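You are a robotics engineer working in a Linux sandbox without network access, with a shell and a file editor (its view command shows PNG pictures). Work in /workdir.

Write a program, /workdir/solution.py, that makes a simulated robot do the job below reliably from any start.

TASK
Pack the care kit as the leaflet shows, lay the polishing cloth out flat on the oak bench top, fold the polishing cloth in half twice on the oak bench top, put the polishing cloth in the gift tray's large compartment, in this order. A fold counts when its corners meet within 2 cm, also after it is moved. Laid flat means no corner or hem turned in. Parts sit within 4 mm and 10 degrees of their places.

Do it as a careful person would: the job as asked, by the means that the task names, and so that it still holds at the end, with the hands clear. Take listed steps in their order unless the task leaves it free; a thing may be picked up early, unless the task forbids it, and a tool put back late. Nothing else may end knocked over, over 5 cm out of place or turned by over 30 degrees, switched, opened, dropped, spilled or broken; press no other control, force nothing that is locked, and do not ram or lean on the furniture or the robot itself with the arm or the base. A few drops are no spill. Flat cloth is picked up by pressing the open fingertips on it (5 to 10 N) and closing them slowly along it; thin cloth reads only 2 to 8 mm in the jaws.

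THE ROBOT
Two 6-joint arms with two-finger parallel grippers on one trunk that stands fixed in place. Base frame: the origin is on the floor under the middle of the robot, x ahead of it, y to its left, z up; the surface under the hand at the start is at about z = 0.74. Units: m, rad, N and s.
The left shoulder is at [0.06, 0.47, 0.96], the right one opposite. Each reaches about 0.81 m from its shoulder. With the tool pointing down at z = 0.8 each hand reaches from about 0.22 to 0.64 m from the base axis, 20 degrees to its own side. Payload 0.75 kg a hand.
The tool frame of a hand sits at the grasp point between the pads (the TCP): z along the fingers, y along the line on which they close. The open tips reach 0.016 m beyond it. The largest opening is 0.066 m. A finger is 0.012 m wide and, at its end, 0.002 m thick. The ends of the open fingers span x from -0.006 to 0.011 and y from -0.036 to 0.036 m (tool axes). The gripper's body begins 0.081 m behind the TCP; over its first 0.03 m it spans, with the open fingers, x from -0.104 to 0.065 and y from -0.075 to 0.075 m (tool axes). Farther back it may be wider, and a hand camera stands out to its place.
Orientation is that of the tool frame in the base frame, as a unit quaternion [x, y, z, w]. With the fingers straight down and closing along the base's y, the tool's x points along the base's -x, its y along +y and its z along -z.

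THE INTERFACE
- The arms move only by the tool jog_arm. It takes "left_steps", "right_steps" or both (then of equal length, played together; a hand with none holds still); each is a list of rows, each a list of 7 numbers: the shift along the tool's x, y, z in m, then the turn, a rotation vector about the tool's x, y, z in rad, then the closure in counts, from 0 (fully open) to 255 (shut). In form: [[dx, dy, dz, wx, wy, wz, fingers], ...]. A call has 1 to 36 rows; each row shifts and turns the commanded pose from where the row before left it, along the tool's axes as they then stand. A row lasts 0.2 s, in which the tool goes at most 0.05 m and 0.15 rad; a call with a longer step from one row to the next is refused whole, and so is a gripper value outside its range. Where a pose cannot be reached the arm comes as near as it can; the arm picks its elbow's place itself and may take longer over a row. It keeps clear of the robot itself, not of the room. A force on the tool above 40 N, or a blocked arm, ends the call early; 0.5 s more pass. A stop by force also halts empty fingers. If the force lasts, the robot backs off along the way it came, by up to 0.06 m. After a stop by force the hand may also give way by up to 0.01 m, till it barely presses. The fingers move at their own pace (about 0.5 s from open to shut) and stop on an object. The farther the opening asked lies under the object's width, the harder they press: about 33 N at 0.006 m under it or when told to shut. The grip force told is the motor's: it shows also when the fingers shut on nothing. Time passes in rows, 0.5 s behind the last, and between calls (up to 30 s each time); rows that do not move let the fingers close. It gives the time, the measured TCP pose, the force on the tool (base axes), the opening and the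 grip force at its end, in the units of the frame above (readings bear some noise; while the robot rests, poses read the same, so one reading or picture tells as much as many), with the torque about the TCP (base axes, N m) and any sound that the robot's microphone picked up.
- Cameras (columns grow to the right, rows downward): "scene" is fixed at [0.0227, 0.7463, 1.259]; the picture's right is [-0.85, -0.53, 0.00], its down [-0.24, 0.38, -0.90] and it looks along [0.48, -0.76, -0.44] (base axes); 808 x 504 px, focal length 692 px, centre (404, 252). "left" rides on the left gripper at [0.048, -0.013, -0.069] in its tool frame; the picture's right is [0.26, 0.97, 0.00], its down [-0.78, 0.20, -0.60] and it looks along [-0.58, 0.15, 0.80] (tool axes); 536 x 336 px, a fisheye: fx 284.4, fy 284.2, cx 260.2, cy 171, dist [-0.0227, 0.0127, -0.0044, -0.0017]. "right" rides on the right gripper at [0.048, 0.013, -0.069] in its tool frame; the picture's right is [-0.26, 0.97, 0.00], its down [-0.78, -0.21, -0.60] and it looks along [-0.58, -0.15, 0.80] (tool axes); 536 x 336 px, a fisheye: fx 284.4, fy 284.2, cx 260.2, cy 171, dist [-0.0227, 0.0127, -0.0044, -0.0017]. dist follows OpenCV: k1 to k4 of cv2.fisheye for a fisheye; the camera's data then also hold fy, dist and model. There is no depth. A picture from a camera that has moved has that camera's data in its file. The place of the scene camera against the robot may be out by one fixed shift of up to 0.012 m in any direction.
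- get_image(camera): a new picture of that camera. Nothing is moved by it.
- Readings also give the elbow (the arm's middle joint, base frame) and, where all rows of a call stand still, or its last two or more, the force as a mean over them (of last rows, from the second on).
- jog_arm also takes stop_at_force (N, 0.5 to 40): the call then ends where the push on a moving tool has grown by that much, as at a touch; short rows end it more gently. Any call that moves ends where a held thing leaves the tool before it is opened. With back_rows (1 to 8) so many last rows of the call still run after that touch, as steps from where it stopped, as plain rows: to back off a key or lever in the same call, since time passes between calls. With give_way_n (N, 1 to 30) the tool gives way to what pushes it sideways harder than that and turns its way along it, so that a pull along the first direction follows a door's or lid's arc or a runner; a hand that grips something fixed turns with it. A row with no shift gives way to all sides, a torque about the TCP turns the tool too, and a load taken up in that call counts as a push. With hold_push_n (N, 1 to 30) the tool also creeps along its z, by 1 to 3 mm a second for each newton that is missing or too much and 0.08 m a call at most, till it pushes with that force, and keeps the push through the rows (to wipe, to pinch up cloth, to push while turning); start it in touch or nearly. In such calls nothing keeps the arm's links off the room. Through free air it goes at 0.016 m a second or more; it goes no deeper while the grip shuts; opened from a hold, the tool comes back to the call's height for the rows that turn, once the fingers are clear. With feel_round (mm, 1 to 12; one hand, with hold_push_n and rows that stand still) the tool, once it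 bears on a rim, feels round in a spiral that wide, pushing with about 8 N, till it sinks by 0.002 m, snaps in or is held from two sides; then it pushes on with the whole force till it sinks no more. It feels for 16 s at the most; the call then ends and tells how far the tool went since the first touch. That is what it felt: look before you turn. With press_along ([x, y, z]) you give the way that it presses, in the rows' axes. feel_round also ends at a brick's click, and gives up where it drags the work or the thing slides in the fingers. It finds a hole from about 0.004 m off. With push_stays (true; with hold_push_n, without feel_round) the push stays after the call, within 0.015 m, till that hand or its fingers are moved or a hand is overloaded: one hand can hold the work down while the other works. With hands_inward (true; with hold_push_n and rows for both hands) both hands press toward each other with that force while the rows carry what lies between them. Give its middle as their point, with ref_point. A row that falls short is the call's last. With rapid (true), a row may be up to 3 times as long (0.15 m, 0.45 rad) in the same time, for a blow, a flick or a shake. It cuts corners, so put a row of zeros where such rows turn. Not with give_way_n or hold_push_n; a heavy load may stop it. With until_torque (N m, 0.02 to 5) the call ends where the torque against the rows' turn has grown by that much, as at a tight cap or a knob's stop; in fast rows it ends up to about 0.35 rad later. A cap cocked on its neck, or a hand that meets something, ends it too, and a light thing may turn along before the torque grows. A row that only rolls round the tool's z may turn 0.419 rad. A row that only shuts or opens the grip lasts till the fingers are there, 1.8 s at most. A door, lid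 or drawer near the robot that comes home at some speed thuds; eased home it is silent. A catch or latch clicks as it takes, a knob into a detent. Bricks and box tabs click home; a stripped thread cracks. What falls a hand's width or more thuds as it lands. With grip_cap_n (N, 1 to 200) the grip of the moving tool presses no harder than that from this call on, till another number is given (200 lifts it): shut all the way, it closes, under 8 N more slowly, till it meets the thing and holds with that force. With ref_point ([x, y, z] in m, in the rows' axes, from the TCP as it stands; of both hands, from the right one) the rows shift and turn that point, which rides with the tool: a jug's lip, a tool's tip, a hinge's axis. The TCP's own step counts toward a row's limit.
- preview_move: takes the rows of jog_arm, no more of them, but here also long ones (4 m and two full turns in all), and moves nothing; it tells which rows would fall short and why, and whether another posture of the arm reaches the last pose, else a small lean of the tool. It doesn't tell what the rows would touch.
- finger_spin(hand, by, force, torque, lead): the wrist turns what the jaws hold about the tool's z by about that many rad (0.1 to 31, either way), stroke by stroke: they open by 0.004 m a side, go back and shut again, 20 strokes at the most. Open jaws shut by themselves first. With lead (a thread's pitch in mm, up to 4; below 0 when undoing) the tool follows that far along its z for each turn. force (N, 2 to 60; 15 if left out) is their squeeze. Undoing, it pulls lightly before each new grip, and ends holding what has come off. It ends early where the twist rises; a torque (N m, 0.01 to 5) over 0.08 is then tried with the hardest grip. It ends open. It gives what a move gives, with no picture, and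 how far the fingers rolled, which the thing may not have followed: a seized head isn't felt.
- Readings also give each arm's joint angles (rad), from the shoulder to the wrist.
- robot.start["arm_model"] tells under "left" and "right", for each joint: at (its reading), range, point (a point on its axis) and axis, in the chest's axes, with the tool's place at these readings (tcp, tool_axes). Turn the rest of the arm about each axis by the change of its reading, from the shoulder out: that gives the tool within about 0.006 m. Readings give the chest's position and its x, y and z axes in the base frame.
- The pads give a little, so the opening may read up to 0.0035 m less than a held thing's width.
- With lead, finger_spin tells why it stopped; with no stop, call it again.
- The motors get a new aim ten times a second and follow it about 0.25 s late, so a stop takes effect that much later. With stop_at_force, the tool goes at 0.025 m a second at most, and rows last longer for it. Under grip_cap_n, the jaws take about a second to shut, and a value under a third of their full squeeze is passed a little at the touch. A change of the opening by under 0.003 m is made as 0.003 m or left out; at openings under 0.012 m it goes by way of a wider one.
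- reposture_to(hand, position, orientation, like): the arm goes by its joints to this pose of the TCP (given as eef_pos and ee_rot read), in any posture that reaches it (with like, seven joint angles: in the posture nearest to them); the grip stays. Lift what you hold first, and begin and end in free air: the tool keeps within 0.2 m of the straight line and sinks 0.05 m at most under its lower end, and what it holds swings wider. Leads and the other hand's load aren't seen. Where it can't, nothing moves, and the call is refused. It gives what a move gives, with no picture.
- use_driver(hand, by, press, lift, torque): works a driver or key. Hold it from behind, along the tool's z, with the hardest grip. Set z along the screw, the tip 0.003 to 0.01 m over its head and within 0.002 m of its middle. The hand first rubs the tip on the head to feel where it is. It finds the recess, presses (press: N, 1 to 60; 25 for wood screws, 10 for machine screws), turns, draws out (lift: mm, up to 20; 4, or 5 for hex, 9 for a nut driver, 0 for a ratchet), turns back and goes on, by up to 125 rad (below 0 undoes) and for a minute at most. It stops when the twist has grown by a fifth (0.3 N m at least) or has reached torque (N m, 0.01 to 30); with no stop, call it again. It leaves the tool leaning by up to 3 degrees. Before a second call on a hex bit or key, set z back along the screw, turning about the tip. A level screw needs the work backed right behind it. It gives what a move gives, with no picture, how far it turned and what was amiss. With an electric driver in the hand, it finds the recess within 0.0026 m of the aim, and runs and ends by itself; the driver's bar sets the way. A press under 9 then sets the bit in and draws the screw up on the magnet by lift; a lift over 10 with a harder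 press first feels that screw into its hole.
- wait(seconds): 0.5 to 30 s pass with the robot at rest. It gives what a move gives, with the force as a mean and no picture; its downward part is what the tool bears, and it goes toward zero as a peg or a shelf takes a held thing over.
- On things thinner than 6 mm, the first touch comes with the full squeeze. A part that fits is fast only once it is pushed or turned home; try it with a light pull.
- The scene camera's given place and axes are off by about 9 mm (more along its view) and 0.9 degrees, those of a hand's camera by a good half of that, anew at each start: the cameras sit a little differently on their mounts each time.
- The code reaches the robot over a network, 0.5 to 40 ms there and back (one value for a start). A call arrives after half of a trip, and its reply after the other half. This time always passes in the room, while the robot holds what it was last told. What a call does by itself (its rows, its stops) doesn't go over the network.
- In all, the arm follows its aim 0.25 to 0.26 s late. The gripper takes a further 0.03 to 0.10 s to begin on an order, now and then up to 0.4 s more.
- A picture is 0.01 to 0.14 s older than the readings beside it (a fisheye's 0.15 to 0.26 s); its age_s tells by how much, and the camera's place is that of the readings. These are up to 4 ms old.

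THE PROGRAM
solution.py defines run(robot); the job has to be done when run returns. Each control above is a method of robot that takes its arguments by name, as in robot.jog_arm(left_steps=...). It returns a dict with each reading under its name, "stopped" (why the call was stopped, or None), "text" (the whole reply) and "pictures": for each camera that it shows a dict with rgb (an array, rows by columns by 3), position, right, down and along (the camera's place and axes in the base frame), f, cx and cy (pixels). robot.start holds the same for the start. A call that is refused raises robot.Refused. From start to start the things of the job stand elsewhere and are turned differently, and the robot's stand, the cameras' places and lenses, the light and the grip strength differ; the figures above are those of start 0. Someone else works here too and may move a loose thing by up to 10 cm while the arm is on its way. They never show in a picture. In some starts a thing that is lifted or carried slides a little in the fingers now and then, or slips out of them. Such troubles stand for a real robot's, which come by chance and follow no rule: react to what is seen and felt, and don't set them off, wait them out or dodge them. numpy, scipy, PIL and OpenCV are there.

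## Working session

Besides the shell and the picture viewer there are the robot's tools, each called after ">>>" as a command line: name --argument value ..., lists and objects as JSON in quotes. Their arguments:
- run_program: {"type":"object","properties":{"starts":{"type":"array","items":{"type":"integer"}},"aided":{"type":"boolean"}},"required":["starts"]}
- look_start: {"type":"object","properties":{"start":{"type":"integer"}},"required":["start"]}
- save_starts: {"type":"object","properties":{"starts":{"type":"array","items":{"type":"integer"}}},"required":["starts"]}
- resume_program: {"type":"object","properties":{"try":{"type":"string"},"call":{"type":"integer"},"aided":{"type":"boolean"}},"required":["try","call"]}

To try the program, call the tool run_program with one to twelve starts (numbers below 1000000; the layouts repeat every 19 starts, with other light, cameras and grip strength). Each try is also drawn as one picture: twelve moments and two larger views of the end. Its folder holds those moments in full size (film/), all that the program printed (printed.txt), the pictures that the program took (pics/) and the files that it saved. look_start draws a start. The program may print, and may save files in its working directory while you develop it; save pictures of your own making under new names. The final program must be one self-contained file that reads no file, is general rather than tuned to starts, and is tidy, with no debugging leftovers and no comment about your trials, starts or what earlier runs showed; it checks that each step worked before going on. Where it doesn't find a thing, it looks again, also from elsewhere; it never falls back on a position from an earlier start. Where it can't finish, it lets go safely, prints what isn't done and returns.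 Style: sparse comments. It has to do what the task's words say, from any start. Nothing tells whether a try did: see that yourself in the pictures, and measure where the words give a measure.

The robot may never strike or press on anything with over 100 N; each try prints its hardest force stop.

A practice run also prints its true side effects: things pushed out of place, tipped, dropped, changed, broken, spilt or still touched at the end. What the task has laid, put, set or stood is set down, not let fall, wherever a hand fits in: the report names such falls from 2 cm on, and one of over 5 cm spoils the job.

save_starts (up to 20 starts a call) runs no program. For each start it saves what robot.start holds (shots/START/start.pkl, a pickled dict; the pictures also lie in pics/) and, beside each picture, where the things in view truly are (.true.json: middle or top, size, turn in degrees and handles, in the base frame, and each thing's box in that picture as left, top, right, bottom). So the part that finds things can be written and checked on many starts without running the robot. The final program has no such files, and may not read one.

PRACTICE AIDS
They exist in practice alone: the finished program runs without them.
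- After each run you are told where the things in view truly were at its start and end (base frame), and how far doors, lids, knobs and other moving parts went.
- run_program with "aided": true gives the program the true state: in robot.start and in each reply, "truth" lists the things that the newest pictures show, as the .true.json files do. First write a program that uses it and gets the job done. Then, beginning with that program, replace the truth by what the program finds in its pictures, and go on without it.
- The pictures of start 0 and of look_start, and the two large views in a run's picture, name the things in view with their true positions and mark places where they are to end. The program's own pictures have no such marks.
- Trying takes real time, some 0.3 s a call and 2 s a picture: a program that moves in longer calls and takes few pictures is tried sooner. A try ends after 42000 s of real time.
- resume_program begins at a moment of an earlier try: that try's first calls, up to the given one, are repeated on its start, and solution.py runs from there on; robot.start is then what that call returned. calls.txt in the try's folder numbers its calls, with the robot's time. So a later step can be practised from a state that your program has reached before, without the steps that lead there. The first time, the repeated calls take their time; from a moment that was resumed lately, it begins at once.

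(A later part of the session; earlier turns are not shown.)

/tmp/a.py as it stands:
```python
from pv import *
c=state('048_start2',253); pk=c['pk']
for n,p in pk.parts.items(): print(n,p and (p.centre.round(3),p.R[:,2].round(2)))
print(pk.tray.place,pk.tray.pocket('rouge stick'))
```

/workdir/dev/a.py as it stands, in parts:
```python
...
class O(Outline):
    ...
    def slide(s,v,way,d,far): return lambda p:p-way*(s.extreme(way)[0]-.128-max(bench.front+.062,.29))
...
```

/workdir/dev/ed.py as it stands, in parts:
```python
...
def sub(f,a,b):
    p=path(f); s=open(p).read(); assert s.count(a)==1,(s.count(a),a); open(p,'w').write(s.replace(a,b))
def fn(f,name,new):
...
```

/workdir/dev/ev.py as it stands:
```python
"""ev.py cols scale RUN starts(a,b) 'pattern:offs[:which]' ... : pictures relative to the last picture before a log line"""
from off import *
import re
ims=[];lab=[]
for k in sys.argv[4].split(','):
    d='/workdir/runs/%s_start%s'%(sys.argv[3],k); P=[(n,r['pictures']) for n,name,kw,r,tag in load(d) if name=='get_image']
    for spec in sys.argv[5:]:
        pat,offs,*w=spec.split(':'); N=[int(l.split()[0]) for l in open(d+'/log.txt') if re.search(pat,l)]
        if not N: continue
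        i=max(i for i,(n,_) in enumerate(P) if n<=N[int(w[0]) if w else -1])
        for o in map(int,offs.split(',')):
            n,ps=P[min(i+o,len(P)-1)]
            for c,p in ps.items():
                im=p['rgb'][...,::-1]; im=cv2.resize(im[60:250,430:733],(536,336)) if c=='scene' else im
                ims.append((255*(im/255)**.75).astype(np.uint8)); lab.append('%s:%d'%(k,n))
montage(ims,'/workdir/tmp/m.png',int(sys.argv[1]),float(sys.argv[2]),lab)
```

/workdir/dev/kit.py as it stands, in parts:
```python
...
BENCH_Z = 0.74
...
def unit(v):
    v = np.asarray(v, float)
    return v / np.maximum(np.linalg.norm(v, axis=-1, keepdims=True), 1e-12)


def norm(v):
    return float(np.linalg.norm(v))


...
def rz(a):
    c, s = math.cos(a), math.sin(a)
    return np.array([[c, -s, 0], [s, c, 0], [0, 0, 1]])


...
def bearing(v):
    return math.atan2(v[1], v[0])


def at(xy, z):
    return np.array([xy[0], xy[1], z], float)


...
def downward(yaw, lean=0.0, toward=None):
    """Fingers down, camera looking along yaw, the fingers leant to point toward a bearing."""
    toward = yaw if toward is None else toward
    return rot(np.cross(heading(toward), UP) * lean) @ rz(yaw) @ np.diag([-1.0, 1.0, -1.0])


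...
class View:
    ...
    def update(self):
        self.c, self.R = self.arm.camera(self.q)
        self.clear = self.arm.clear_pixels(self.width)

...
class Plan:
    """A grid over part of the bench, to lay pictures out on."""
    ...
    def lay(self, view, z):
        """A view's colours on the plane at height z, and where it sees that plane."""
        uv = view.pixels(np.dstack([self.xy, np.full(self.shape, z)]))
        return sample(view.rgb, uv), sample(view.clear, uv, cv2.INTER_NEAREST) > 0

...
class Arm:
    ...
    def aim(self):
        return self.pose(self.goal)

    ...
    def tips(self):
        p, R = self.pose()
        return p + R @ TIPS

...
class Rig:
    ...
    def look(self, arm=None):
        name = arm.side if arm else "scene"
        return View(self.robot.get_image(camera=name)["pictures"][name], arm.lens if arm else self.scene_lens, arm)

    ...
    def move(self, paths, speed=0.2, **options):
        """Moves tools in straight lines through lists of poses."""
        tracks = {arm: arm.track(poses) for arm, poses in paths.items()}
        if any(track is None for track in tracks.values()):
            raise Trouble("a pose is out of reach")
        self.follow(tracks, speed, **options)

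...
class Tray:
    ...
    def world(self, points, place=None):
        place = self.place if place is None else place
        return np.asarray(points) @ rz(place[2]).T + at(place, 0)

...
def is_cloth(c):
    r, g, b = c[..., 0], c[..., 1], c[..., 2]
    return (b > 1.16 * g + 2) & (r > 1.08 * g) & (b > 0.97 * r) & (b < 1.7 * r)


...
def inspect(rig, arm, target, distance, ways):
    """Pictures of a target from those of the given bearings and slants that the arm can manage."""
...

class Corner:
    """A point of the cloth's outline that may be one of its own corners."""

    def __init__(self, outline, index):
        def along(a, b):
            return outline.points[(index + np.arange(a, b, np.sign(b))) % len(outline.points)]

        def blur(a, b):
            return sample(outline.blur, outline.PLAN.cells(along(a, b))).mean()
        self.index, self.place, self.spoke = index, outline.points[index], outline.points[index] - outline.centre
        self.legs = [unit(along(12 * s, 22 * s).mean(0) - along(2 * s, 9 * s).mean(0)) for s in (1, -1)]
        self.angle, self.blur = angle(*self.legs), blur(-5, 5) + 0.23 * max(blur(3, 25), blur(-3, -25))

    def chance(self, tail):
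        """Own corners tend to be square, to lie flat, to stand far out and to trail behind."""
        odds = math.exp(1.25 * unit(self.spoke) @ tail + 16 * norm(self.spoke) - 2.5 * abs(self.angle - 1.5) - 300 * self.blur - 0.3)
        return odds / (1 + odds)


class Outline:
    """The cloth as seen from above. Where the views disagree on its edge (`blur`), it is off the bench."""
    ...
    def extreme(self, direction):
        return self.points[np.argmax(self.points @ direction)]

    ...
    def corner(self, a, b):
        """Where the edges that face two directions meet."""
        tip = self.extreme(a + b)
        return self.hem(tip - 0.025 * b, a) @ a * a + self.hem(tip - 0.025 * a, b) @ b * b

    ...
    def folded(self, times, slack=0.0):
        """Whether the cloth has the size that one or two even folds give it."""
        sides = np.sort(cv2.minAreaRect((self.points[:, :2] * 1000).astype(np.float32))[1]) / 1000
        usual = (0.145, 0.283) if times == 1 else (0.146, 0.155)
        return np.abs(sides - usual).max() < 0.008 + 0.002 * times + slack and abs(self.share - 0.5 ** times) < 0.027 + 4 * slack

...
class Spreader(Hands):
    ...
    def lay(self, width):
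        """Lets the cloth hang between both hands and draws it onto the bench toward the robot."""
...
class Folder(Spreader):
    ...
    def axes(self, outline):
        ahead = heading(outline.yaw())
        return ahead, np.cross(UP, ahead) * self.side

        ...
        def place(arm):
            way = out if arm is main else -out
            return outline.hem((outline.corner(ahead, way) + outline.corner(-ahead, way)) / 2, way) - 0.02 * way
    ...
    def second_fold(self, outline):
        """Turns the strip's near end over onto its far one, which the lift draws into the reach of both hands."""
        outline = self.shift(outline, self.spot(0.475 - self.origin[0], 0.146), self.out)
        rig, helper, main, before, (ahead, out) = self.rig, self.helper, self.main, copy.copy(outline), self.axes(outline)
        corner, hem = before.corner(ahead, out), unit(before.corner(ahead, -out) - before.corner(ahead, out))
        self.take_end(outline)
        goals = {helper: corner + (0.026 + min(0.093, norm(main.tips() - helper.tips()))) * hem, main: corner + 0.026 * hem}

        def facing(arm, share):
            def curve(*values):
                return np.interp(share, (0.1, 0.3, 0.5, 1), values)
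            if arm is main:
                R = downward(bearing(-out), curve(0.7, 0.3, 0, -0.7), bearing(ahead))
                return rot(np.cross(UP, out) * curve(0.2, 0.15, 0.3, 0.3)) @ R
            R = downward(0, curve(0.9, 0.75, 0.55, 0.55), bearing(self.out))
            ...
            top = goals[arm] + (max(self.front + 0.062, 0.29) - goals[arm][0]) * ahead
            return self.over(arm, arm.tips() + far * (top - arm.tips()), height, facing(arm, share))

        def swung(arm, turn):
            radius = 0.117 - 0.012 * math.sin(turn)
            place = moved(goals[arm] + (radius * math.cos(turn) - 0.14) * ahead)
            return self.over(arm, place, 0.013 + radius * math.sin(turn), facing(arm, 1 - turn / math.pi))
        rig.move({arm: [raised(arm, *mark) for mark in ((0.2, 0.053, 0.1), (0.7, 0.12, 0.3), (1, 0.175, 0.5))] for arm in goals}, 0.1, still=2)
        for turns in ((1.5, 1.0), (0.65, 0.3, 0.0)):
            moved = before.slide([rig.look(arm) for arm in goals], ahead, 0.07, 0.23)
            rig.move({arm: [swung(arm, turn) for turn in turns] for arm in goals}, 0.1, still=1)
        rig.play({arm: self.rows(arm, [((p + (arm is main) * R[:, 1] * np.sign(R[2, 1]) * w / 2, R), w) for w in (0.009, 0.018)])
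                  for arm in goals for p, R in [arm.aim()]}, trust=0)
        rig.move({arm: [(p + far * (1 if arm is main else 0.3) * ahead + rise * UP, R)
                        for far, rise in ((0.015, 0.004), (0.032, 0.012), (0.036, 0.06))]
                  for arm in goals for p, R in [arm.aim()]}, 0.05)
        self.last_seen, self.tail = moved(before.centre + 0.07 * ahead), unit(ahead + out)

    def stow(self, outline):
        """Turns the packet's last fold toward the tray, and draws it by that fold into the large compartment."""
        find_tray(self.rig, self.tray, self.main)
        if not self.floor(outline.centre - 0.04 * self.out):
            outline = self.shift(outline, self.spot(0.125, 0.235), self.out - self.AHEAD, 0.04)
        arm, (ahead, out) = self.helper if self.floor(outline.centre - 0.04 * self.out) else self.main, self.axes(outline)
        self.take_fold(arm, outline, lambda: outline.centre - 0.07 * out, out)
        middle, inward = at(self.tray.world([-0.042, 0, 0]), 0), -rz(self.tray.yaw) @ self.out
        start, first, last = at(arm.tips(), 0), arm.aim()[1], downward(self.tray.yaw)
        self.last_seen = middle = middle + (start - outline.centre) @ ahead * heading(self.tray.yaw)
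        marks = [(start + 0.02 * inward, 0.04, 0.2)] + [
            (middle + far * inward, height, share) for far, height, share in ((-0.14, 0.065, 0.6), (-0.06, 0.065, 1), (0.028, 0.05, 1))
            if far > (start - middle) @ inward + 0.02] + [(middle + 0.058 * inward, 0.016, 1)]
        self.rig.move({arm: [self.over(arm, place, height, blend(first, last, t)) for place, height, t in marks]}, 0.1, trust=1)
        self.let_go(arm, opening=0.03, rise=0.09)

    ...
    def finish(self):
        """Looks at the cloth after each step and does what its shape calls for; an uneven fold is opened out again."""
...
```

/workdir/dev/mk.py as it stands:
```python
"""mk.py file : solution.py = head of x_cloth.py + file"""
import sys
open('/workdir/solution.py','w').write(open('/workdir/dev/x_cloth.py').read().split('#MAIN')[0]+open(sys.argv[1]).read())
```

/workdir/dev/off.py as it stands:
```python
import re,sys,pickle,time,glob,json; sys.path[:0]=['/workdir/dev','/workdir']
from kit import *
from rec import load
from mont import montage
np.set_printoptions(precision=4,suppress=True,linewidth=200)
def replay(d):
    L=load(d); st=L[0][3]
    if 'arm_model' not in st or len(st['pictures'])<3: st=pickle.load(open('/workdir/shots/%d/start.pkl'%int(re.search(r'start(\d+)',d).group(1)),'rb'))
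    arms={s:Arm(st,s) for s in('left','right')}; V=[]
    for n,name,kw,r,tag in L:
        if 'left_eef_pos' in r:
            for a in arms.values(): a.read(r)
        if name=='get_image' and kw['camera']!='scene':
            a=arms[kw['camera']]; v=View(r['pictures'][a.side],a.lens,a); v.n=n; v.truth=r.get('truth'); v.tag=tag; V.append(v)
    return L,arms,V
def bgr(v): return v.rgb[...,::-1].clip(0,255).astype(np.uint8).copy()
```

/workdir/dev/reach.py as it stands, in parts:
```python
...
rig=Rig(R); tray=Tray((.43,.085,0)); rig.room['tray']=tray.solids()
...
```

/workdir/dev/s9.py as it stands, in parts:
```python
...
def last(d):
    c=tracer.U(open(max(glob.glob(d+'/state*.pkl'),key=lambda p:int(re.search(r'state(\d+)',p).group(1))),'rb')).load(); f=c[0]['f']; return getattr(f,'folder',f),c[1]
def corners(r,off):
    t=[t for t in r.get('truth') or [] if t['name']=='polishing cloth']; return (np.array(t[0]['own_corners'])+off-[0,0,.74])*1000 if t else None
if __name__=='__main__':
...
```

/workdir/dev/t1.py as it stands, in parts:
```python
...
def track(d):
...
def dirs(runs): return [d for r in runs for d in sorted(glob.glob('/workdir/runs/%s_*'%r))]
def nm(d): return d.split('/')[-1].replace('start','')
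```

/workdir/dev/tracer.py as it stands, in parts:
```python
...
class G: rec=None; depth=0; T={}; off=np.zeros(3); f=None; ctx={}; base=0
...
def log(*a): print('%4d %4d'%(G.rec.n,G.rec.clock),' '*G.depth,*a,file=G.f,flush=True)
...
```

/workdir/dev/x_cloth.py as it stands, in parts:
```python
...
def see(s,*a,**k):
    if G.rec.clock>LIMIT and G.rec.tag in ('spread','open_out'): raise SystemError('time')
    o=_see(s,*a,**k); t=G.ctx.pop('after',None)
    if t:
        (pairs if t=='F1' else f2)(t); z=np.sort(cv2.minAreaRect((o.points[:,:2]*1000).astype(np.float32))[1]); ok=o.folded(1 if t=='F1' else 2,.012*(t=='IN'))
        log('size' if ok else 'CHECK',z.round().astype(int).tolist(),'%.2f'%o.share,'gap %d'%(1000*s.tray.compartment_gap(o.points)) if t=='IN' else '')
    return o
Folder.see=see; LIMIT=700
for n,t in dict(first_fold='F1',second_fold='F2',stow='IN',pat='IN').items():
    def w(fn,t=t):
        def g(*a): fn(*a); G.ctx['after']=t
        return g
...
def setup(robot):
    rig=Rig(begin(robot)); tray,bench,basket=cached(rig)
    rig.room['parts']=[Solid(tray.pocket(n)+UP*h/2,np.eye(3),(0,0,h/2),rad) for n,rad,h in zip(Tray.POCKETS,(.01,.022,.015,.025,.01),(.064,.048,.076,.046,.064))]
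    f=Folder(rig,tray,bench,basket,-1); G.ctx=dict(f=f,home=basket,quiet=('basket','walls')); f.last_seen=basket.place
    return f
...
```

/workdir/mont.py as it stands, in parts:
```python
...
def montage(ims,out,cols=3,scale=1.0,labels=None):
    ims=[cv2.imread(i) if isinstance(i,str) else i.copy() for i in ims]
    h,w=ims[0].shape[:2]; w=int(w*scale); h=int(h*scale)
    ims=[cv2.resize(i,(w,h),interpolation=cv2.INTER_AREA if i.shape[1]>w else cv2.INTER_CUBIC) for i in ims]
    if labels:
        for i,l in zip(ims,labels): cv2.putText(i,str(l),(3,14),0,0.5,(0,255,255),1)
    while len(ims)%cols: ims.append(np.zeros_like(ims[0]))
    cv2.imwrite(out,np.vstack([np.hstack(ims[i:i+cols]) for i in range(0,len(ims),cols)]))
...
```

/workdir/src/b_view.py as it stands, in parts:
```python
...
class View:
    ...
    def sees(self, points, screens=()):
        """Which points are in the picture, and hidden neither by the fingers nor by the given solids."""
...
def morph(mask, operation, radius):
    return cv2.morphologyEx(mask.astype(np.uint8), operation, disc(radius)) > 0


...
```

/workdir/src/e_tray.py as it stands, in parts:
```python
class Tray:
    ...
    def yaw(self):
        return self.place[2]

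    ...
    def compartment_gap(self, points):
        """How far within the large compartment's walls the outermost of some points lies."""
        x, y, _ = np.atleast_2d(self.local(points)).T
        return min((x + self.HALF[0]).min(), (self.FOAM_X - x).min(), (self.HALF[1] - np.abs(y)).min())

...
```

View /workdir/tmp/m.png

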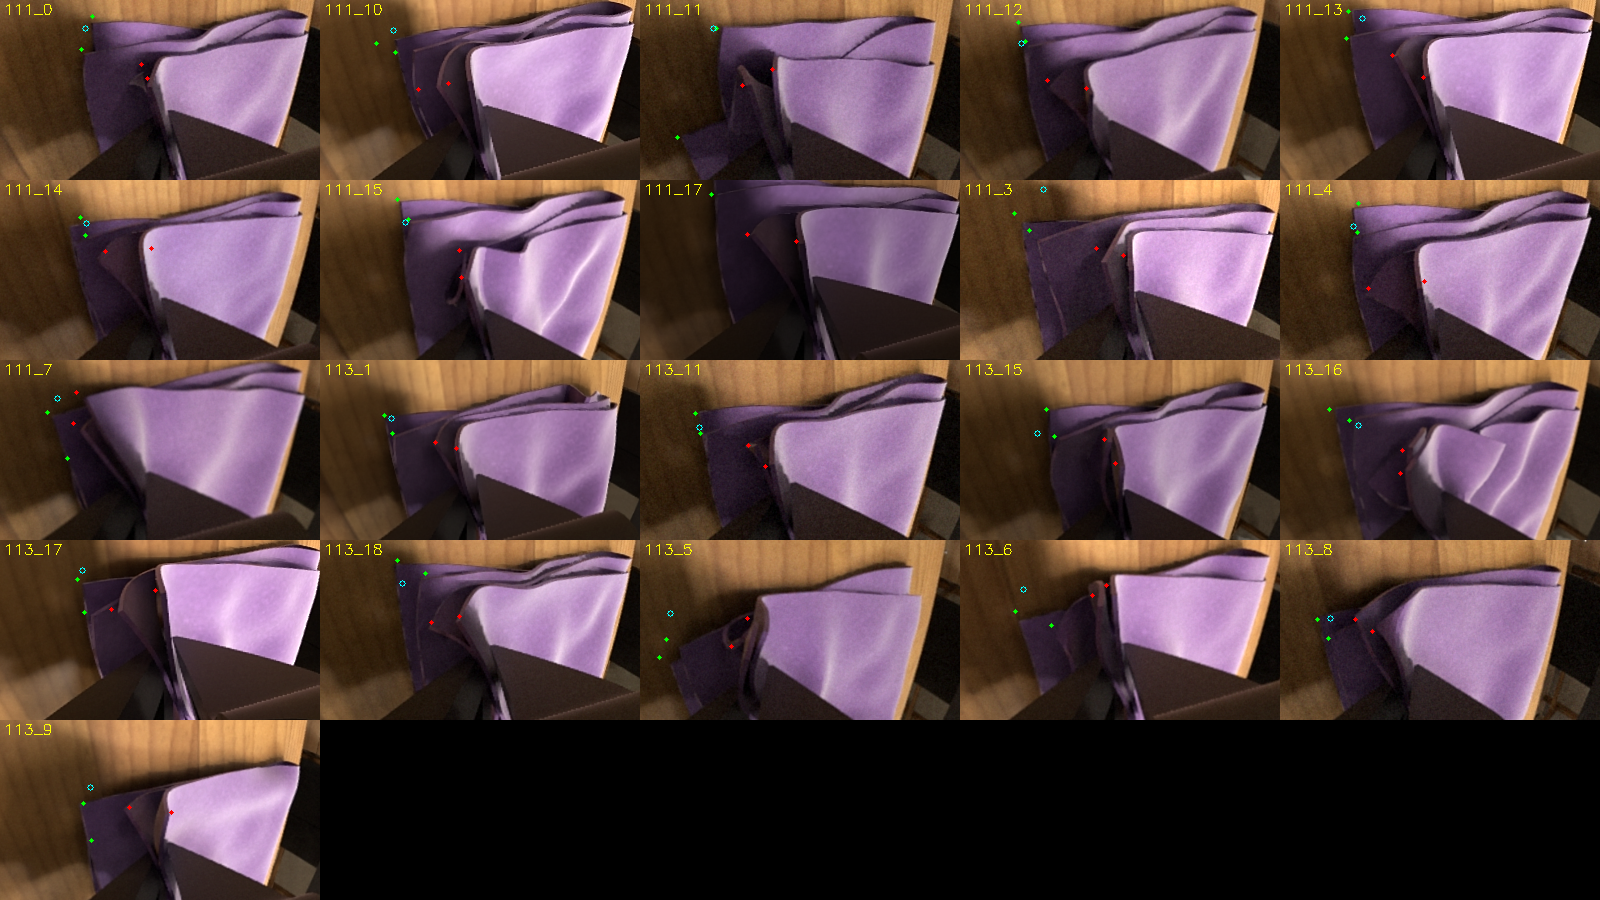

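```bash
cd /workdir/dev; sed -n 1,60p ../src/e_tray.py | grep -v "^$"; cat > u6.py <<'EOF'
"""packet in tray: silhouette extent in tray frame"""
from off import *
import t1
from s9 import last
from t1 import f as F
ims=[];labs=[]
for d in t1.dirs(sys.argv[1:]):
    X=t1.track(d); S=[x for x in X if x['tag']=='stow' and x['name']=='jog_arm']
    P=[x for x in X if x['tag']=='pat']
    if not P: continue
    f,off=last(d); L,arms,V=replay(d)
    for x in f.rig.arms: arms[x.side].errors=x.errors
    vs=[v for v in V if v.n<P[0]['n']][-3:]; [v.update() for v in vs]; o=Outline(vs,.747); p=(o.points-at(f.tray.place,0))@rz(f.tray.yaw)
    s=[x for x in S if x['n']<P[0]['n']][-3]
    print(t1.nm(d).ljust(8),F(1000*p.min(0)[:2]),F(1000*p.max(0)[:2]),'%.2f'%o.yaw(),'tips',F(s['tips'][1]-1000*at(f.tray.place,0)),'gap',round(1000*f.tray.compartment_gap(o.points)),'top',X[-1]['cloth']['top_z'],'tray',F(X[-1]['tray'][0]-X[1]['tray'][0]))
    pl=Plan(f.tray.place[:2]-[.14,.12],f.tray.place[:2]+[.08,.12],.001); c,_=pl.lay(vs[1],.75); ims.append(c[...,::-1].clip(0,255).astype(np.uint8).copy()); labs.append(t1.nm(d))
ims=[cv2.resize(i,ims[0].shape[1::-1]) for i in ims]; montage(ims,'/workdir/tmp/m.png',7,1,labs)
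EOF
python3 u6.py 112 113
```

```text
class Tray:
    """The gift tray; its x axis runs from the large compartment to the foam with the pockets."""
    HALF = np.array([0.127, 0.11])
    TOP, FLOOR = BENCH_Z + 0.026, BENCH_Z + 0.0055
    FOAM_X, POCKET_X, PLAY = 0.0543, 0.089, 0.0015
    POCKETS = {"rouge stick": (0.0905, 0.01), "silver dip jar": (0.0445, 0.022), "gem wash bottle": (-0.0065, 0.015),
               "buffing block": (-0.05, None), "polish stick": (-0.0895, 0.01)}
    def __init__(self, place):
        self.place, self.contents = np.array(place, float), []
        rims = [(np.array([self.FOAM_X, y, self.TOP]), heading(0)) for y in np.arange(-0.09, 0.091, 0.008)]
        for y, radius in self.POCKETS.values():
            middle = np.array([self.POCKET_X, y, self.TOP])
            if radius:
                rims += [(middle + heading(a) * (radius + self.PLAY), heading(a))
                         for a in np.arange(0, 2 * math.pi, 0.004 / radius)]
            else:
                rims += [(middle + p, n) for p, n in self.sides(np.array([0.025, 0.011]) + self.PLAY, 0.004)]
        self.rims = np.array(rims).transpose(1, 0, 2)
        self.outline = np.array(self.sides(self.HALF, 0.008)).transpose(1, 0, 2)
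    @staticmethod
    def sides(half, step):
        return [(heading(k * math.pi / 2) * half[k % 2] + heading((k + 1) * math.pi / 2) * s, heading(k * math.pi / 2))
                for k in range(4) for s in np.arange(step - half[1 - k % 2], half[1 - k % 2] - step / 2, step)]
    @property
    def yaw(self):
        return self.place[2]
    def world(self, points, place=None):
        place = self.place if place is None else place
        return np.asarray(points) @ rz(place[2]).T + at(place, 0)
    def local(self, points):
        return (np.asarray(points) - at(self.place, 0)) @ rz(self.yaw)
    def pocket(self, name):
        return self.world([self.POCKET_X, self.POCKETS[name][0], self.FLOOR])
    def footprint(self, margin=0.0):
        return rectangle(self.place, self.yaw, self.HALF + margin)
    def compartment_gap(self, points):
        """How far within the large compartment's walls the outermost of some points lies."""
        x, y, _ = np.atleast_2d(self.local(points)).T
        return min((x + self.HALF[0]).min(), (self.FOAM_X - x).min(), (self.HALF[1] - np.abs(y)).min())
    def solids(self):
        foam = Solid(self.world([(self.FOAM_X + self.HALF[0]) / 2, 0, BENCH_Z]), rz(self.yaw),
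                     ((self.HALF[0] - self.FOAM_X) / 2, self.HALF[1], self.TOP - BENCH_Z))
        floor = Solid(at(self.place, BENCH_Z), rz(self.yaw), (*self.HALF, 0.005))
        return [foam, floor] + walls(self.place, self.yaw, self.HALF, self.TOP - BENCH_Z, 0.005)
    @classmethod
    def find(cls, views):
        """A rough place from the colours of the compartment, the foam and the bench round them."""
        plan = Plan((0.05, -0.65), (0.95, 0.8), 0.005)
112_102  [-112,-67] [41,79] -0.11 tips [-33,58,15] gap 14 top 0.788 tray [0,1]
113_1    [-109,-58] [64,106] 0.22 tips [-42,57,18] gap -9 top 0.784 tray [0,0]
113_11   [-121,-67] [40,82] 0.13 tips [-40,58,20] gap 6 top 0.768 tray [0,0]
113_17   [-120,-69] [56,90] 0.15 tips [-39,61,21] gap -2 top 0.767 tray [0,0]
113_18   [-121,-67] [47,86] 0.13 tips [-43,59,21] gap 6 top 0.767 tray [0,0]
113_5    [-117,-71] [48,85] 0.04 tips [-42,59,19] gap 7 top 0.784 tray [0,0]
113_6    [-120,-65] [61,104] 0.25 tips [-42,58,18] gap -7 top 0.781 tray [0,0]
113_8    [-122,-67] [47,100] 0.20 tips [-42,61,22] gap 5 top 0.771 tray [0,0]
113_9    [-120,-72] [60,99] 0.21 tips [-43,59,19] gap -6 top 0.77 tray [0,0]
```

View /workdir/tmp/m.png

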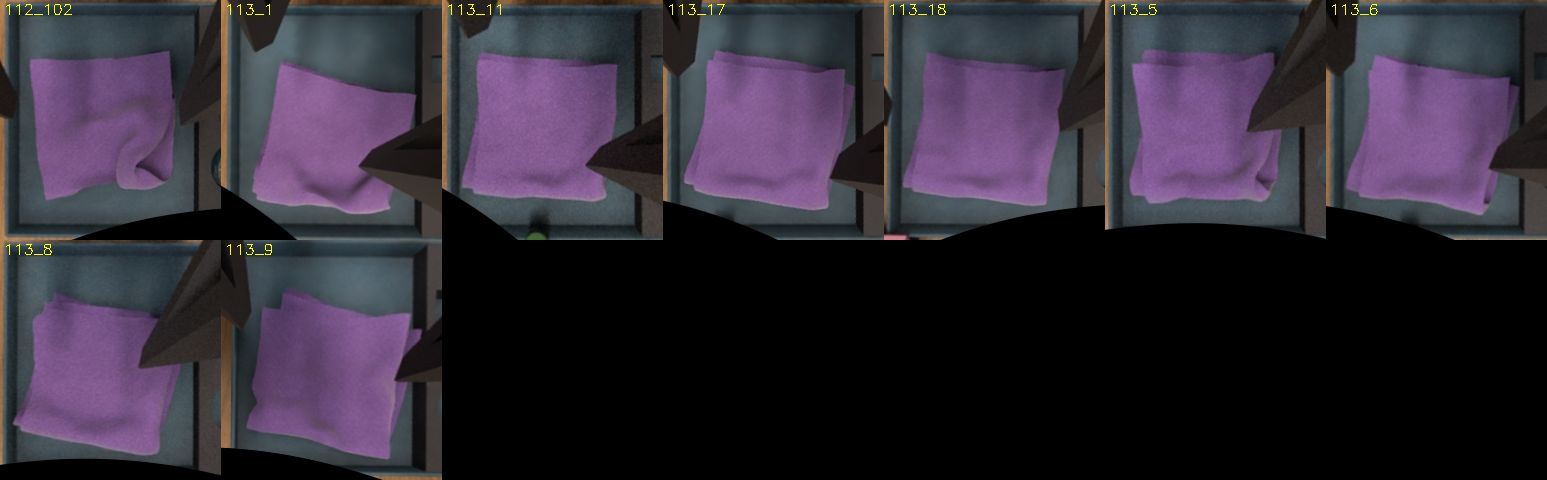

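```bash
cd /workdir/dev; sed -n '/^class Plan/,$p' ../src/b_view.py; python3 - <<'EOF'
from ed import *
sub('k','''

class Corner:''','''

def cloth_tip(view, place, way):
    """The cloth's outermost point near a place in a close picture, or that place if the picture shows none."""
    plan = Plan(place[:2] - 0.035, place[:2] + 0.035, 0.001)
    colours, seen = plan.lay(view, BENCH_Z + 0.002)
    points = plan.xy[morph(seen & is_cloth(colours), cv2.MORPH_OPEN, 1)]
    tip = at(points[np.argmax(points @ way[:2])], 0) if len(points) else place
    return tip if norm(tip - place) < 0.02 and view.sees(at(tip + 0.004 * way, BENCH_Z)) else place


class Corner:''')
sub('m','''        goals = {helper: corner + (0.026 + min(0.093, norm(main.tips() - helper.tips()))) * hem, main: corner + 0.026 * hem}''',
'''        goals = {helper: corner + (0.032 + min(0.093, norm(main.tips() - helper.tips()))) * hem, main: corner + 0.032 * hem}''')
sub('m','''        def swung(arm, turn):
            radius = 0.117 - 0.012 * math.sin(turn)
            place = moved(goals[arm] + (radius * math.cos(turn) - 0.14) * ahead)
''','''        def swung(arm, turn, miss=0):
            radius = 0.12 - 0.015 * math.sin(turn)
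            place = moved(goals[arm] + (radius * math.cos(turn) - 0.14) * ahead) + miss
''')
sub('m','''        for turns in ((1.5, 1.0), (0.65, 0.3, 0.0)):
            moved = before.slide([rig.look(arm) for arm in goals], ahead, 0.07, 0.23)
            rig.move({arm: [swung(arm, turn) for turn in turns] for arm in goals}, 0.1, still=1)
''','''        for turns in ((1.5, 1.0), (0.65, 0.35)):
            moved = before.slide([rig.look(arm) for arm in goals], ahead, 0.07, 0.23)
            rig.move({arm: [swung(arm, turn) for turn in turns] for arm in goals}, 0.1, still=2)
        miss = cloth_tip(rig.look(main), moved(corner), unit(moved(corner) - moved(corner - ahead - out))) - moved(corner)
        rig.move({arm: [swung(arm, turn, miss) for turn in (0.2, 0.0)] for arm in goals}, 0.06, still=1)
''')
sub('m','''lambda: outline.centre - 0.07 * out, out)''','''lambda: outline.centre - 0.07 * out - 0.005 * ahead, out)''')
sub('m','''arm.aim()[1], downward(self.tray.yaw)
''','''arm.aim()[1], downward(self.tray.yaw + 0.1 * self.side)
''')
sub('m','''(middle + 0.058 * inward, 0.016, 1)''','''(middle + 0.055 * inward, 0.016, 1)''')
sub('m','''self.tray.world([-0.042, 0, 0])''','''self.tray.world([-0.04, 0, 0])''')
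sub('k','''< 0.008 + 0.002 * times + slack and abs(self.share - 0.5 ** times) < 0.027 + 4 * slack''','''< 0.016 + 0.003 * times + slack and abs(self.share * 2 ** times - 0.98) < 0.14 + 10 * slack''')
sub('x_cloth.py','''        log('size' if ok else 'CHECK',''','''        if ok and CLOSE and (t!='IN' or G.ctx.get('patted')): close(s,o,t)
        log('size' if ok else 'CHECK',''')
sub('x_cloth.py','''Folder.see=see; LIMIT=700
''','''Folder.see=see; LIMIT=700; CLOSE=1
def close(s,o,t):
    a,b=s.axes(o); tag=G.rec.tag; G.rec.tag='close'+t
    for k in dict(F1=(1,-1),F2=(1,),IN=(-1,))[t]:
        w=unit(k*a+b); inspect(s.rig,s.main,at(o.extreme(w)-.012*w,.745),.15,[(bearing(-w)+x,.6) for x in (-.6,.6)])
    G.rec.tag=tag
''')
sub('x_cloth.py',"def g(*a): fn(*a); G.ctx['after']=t","def g(*a): fn(*a); G.ctx['after']=t; G.ctx['patted']=fn.__name__=='pat'")
EOF
python3 ../build.py; python3 a.py 'f2|stow' | tail; cat > x_r.py <<'EOF'

LIMIT=520
@guarded
def run(robot):
    setup(robot).finish()
EOF
python3 mk.py x_r.py; cat smoke.py; python3 smoke.py 113_start1 | tail -5
```

```text
class Plan:
    """A grid over part of the bench, to lay pictures out on."""

    def __init__(self, low, high, cell):
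        self.low, self.cell = np.array(low, float), cell
        self.xy = np.dstack(np.meshgrid(*[np.arange(a, b, cell) for a, b in zip(low, high)]))
        self.shape = self.xy.shape[:2]

    def lay(self, view, z):
        """A view's colours on the plane at height z, and where it sees that plane."""
        uv = view.pixels(np.dstack([self.xy, np.full(self.shape, z)]))
        return sample(view.rgb, uv), sample(view.clear, uv, cv2.INTER_NEAREST) > 0

    def cells(self, points):
        return (np.asarray(points)[..., :2] - self.low) / self.cell

    def places(self, cells):
        return self.low + np.asarray(cells) * self.cell

    def fill(self, polygon):
        mask = np.zeros(self.shape, np.uint8)
        return cv2.fillPoly(mask, [np.round(self.cells(polygon) * 8).astype(np.int32)], 1, shift=3) > 0


def disc(radius):
    return cv2.getStructuringElement(cv2.MORPH_ELLIPSE, (2 * radius + 1,) * 2)


def morph(mask, operation, radius):
    return cv2.morphologyEx(mask.astype(np.uint8), operation, disc(radius)) > 0


def largest(mask):
    count, labels, stats, _ = cv2.connectedComponentsWithStats(mask.astype(np.uint8))
    return labels == 1 + np.argmax(stats[1:, cv2.CC_STAT_AREA]) if count > 1 else mask > 0


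def rectangle(centre, yaw, half):
    signs = np.array([[-1, -1], [1, -1], [1, 1], [-1, 1]])
    return np.asarray(centre)[:2] + (signs * half) @ rz(yaw)[:2, :2].T
"""smoke.py run : plays solution.py against the recorded replies of a run (by kind of call, in order)"""
import sys,os,shutil; sys.path[:0]=['/workdir/dev']
from rec import load
L=load('/workdir/runs/'+sys.argv[1]); d='/workdir/tmp/smoke_'+sys.argv[1].split('_')[1]; shutil.rmtree(d,ignore_errors=True); os.makedirs(d); os.chdir(d)
N=int(sys.argv[2]) if len(sys.argv)>2 else 10**6
class R:
    start=L[0][3]; i=0
    class Refused(Exception): pass
    def __getattr__(s,name):
        def call(**kw):
            for j in range(s.i+1,min(N,len(L))):
                if L[j][1]==name and L[j][2].get('camera')==kw.get('camera'): s.i=j; return L[j][3]
            raise SystemError('end of record')
        return call
g={}; exec(compile(open('/workdir/solution.py').read(),'solution.py','exec'),g); g['Arm'].astray=lambda s:False; g['run'](R())
if os.path.exists('log.txt'): os.system("grep -v see@ log.txt | tail -4 | cut -c1-170")
 224  483   second_fold@181 RAISED Trouble('a pose is out of reach')
 224  483   recover@224   w17.8/65.6 [[347,28,6],[348,32,12],[346,41,10],[354,29,8]] 0.24
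 225  483  finish@0 RAISED SystemError('end of record')
 225  483  EXC SystemError('end of record') [('run', 63), ('finish', 2385), ('see', 8), ('see', 1914), ('views', 1903), ('go', 675), ('follow', 68), ('follow', 584), ('plTraceback (most recent call last):
  File "/workdir/dev/a.py", line 29, in <module>
    rig.park(f.helper); rig.park(f.main); fn(); r=report(rig,.005)
                                          ~~^^
  File "/workdir/dev/a.py", line 16, in <lambda>
    T['f1%s'%(v,)]=lambda v=v:f.first_fold(flat(*v)); T['f2%s'%(v,)]=lambda v=v:f.second_fold(strip(v[0]*.8,*v[1:]))
                                                                                ~~~~~~~~~~~~~^^^^^^^^^^^^^^^^^^^^^^^
  File "/workdir/dev/kit.py", line 2345, in second_fold
    miss = cloth_tip(rig.look(main), moved(corner), unit(moved(corner) - moved(corner - ahead - out))) - moved(corner)
           ~~~~~~~~~^^^^^^^^^^^^^^^^^^^^^^^^^^^^^^^^^^^^^^^^^^^^^^^^^^^^^^^^^^^^^^^^^^^^^^^^^^^^^^^^^^
  File "/workdir/dev/kit.py", line 1591, in cloth_tip
    colours, seen = plan.lay(view, BENCH_Z + 0.002)
                    ~~~~~~~~^^^^^^^^^^^^^^^^^^^^^^^
  File "/workdir/dev/kit.py", line 326, in lay
    uv = view.pixels(np.dstack([self.xy, np.full(self.shape, z)]))
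         ^^^^^^^^^^^
AttributeError: 'NoneType' object has no attribute 'pixels'
```

```bash
cd /workdir/dev; sed -i '2i import kit; kit.cloth_tip=lambda v,p,w:p' a.py; head -3 a.py; python3 a.py 'f2|stow' | tail -20 | cut -c1-150; sed -i 's/^LIMIT=520/LIMIT=520; CLOSE=0/' ../solution.py; python3 smoke.py 113_start1 | tail -5;  python3 mk.py x_r.py; grep -l "out of sight" ../runs/1*/log.txt; python3 ev.py 4 .75 111 16 'out of sight:-3,-2,-1,0'; grep -B6 "out of sight" ../runs/111_start16/log.txt | cut -c1-150
```

```text
from stub import *
import kit; kit.cloth_tip=lambda v,p,w:p
import os
14 stow(-0.03, -0.03, -0.25) {'tray': 5}
14 stow(-0.03, -0.03, 0.25) {'tray': 5}
14 stow(-0.03, 0.03, -0.25) {'tray': 5}
14 stow(-0.03, 0.03, 0.25) {'tray': 5}
14 stow(0.03, -0.03, -0.25) {'tray': 5}
14 stow(0.03, -0.03, 0.25) {'tray': 5}
14 stow(0.03, 0.03, -0.25) {'tray': 5}
14 stow(0.03, 0.03, 0.25) {'tray': 5}
14 stowin(-0.03, -0.13, -0.2) {'tray': 0}
14 stowin(-0.03, -0.13, 0.2) {'tray': 0}
14 stowin(-0.03, -0.09, -0.2) {'tray': 0}
14 stowin(-0.03, -0.09, 0.2) {'tray': 0}
14 stowin(-0.03, -0.05, -0.2) {'tray': 0}
14 stowin(-0.03, -0.05, 0.2) {'tray': 0}
14 stowin(0.03, -0.13, -0.2) {'tray': 0}
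14 stowin(0.03, -0.13, 0.2) {'tray': 0}
14 stowin(0.03, -0.09, -0.2) {'tray': 0}
14 stowin(0.03, -0.09, 0.2) {'tray': 0}
14 stowin(0.03, -0.05, -0.2) {'tray': 0}
14 stowin(0.03, -0.05, 0.2) {'tray': 0}
 230  480    recover@230   w17.8/65.6 [[347,28,6],[348,32,12],[346,41,10],[354,29,8]] 0.24
 233  483   spread@218 RAISED SystemError('end of record')
 233  483  finish@0 RAISED SystemError('end of record')
 233  483  EXC SystemError('end of record') [('run', 63), ('finish', 2400), ('spread', 2158), ('see', 8), ('see', 1914), ('views', 1903), ('go', 675), ('follow', 68), ('f
../runs/100_start2/log.txt
../runs/107_start16/log.txt
../runs/107_start6/log.txt
../runs/111_start16/log.txt
 158  335  see@151  share 0.49 c[411, -129] short 77  w25.2/66.0 [[550,-191,1],[272,-193,1],[285,-194,14],[552,-189,8]] 0.51
 158  335  F1 [[-2, -2, -7], [-13, 1, -13]]
 163  346   turn@158   w25.2/66.0 [[612,-228,1],[333,-225,1],[346,-228,13],[614,-225,8]] 0.51
 169  354   see@163  share 0.48 c[471, -165] short 80  w25.2/66.0 [[612,-228,1],[333,-225,1],[346,-228,13],[614,-225,8]] 0.51
 175  368    take_fold@170 left  w2.4/66.0 [[612,-228,1],[334,-229,1],[350,-232,15],[614,-225,8]] 0.50
 182  384   take_end@169   w2.2/2.4 [[604,-229,1],[333,-236,8],[344,-238,12],[609,-225,8]] 0.49
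 188  394  second_fold@158 RAISED Trouble("the cloth's far hem is out of sight")
 188  394  TROUBLE the cloth's far hem is out of sight
```

View /workdir/tmp/m.png

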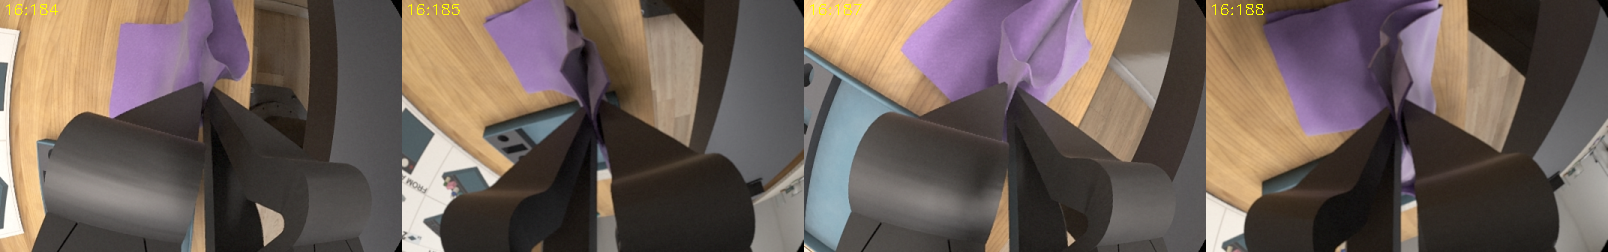

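```bash
cd /workdir/dev; cat > u7.py <<'EOF'
from off import *
from s9 import last
import tracer
for r in ('100_start2','107_start16','107_start6','111_start16'):
    d='/workdir/runs/'+r; n=[int(l.split()[0]) for l in open(d+'/log.txt') if 'out of sight' in l][0]
    f,off=last(d); L,arms,V=replay(d)
    for x in f.rig.arms: arms[x.side].errors=x.errors
    vs=[v for v in V if v.n<=n]; see=[v for v in vs if v.tag=='see'][-3:]; [v.update() for v in see+vs[-2:]]
    o=Outline(see); ahead,out=f.axes(o)
    try: print(r,o.slide(vs[-2:],ahead,.07,.23)(o.corner(ahead,out)),np.array([t for t in vs[-1].truth if 'cloth' in t['name']][0]['own_corners'])[:,:2].tolist())
    except Trouble as e: print(r,e)
EOF
python3 u7.py; python3 a.py 'f2' | tail -5; grep -v see@ ../tmp/smoke_start1/log.txt | grep -A3 take_end | cut -c1-150 | head
```

```text
100_start2 [ 0.4201 -0.2154  0.    ] [[0.424, -0.211], [0.26, -0.154], [0.303, -0.221], [0.418, -0.212]]
107_start16 [ 0.405  -0.1835  0.    ] [[0.41, -0.157], [0.28, -0.167], [0.308, -0.217], [0.404, -0.182]]
107_start6 [ 0.3986 -0.1833  0.    ] [[0.417, -0.157], [0.217, -0.132], [0.29, -0.214], [0.394, -0.182]]
111_start16 [ 0.412  -0.1977  0.    ] [[0.408, -0.205], [0.343, -0.188], [0.353, -0.19], [0.412, -0.2]]
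 197  383    take_end@184   w2.4/2.7 [[606,-227,1],[332,-227,9],[337,-229,11],[606,-225,7]] 0.49
 207  396    release [430, -94, 17] [403, -185, 16] [[429,-217,1],[423,-214,8],[418,-212,5],[431,-213,3]] 0.24
 209  412   second_fold@173   w17.8/65.9 [[429,-217,1],[423,-214,8],[418,-212,5],[431,-213,3]] 0.24
 218  438   F2 [[4, -1, 2], [-1, 14, 4], [-3, 9, 6]] 16 16
```

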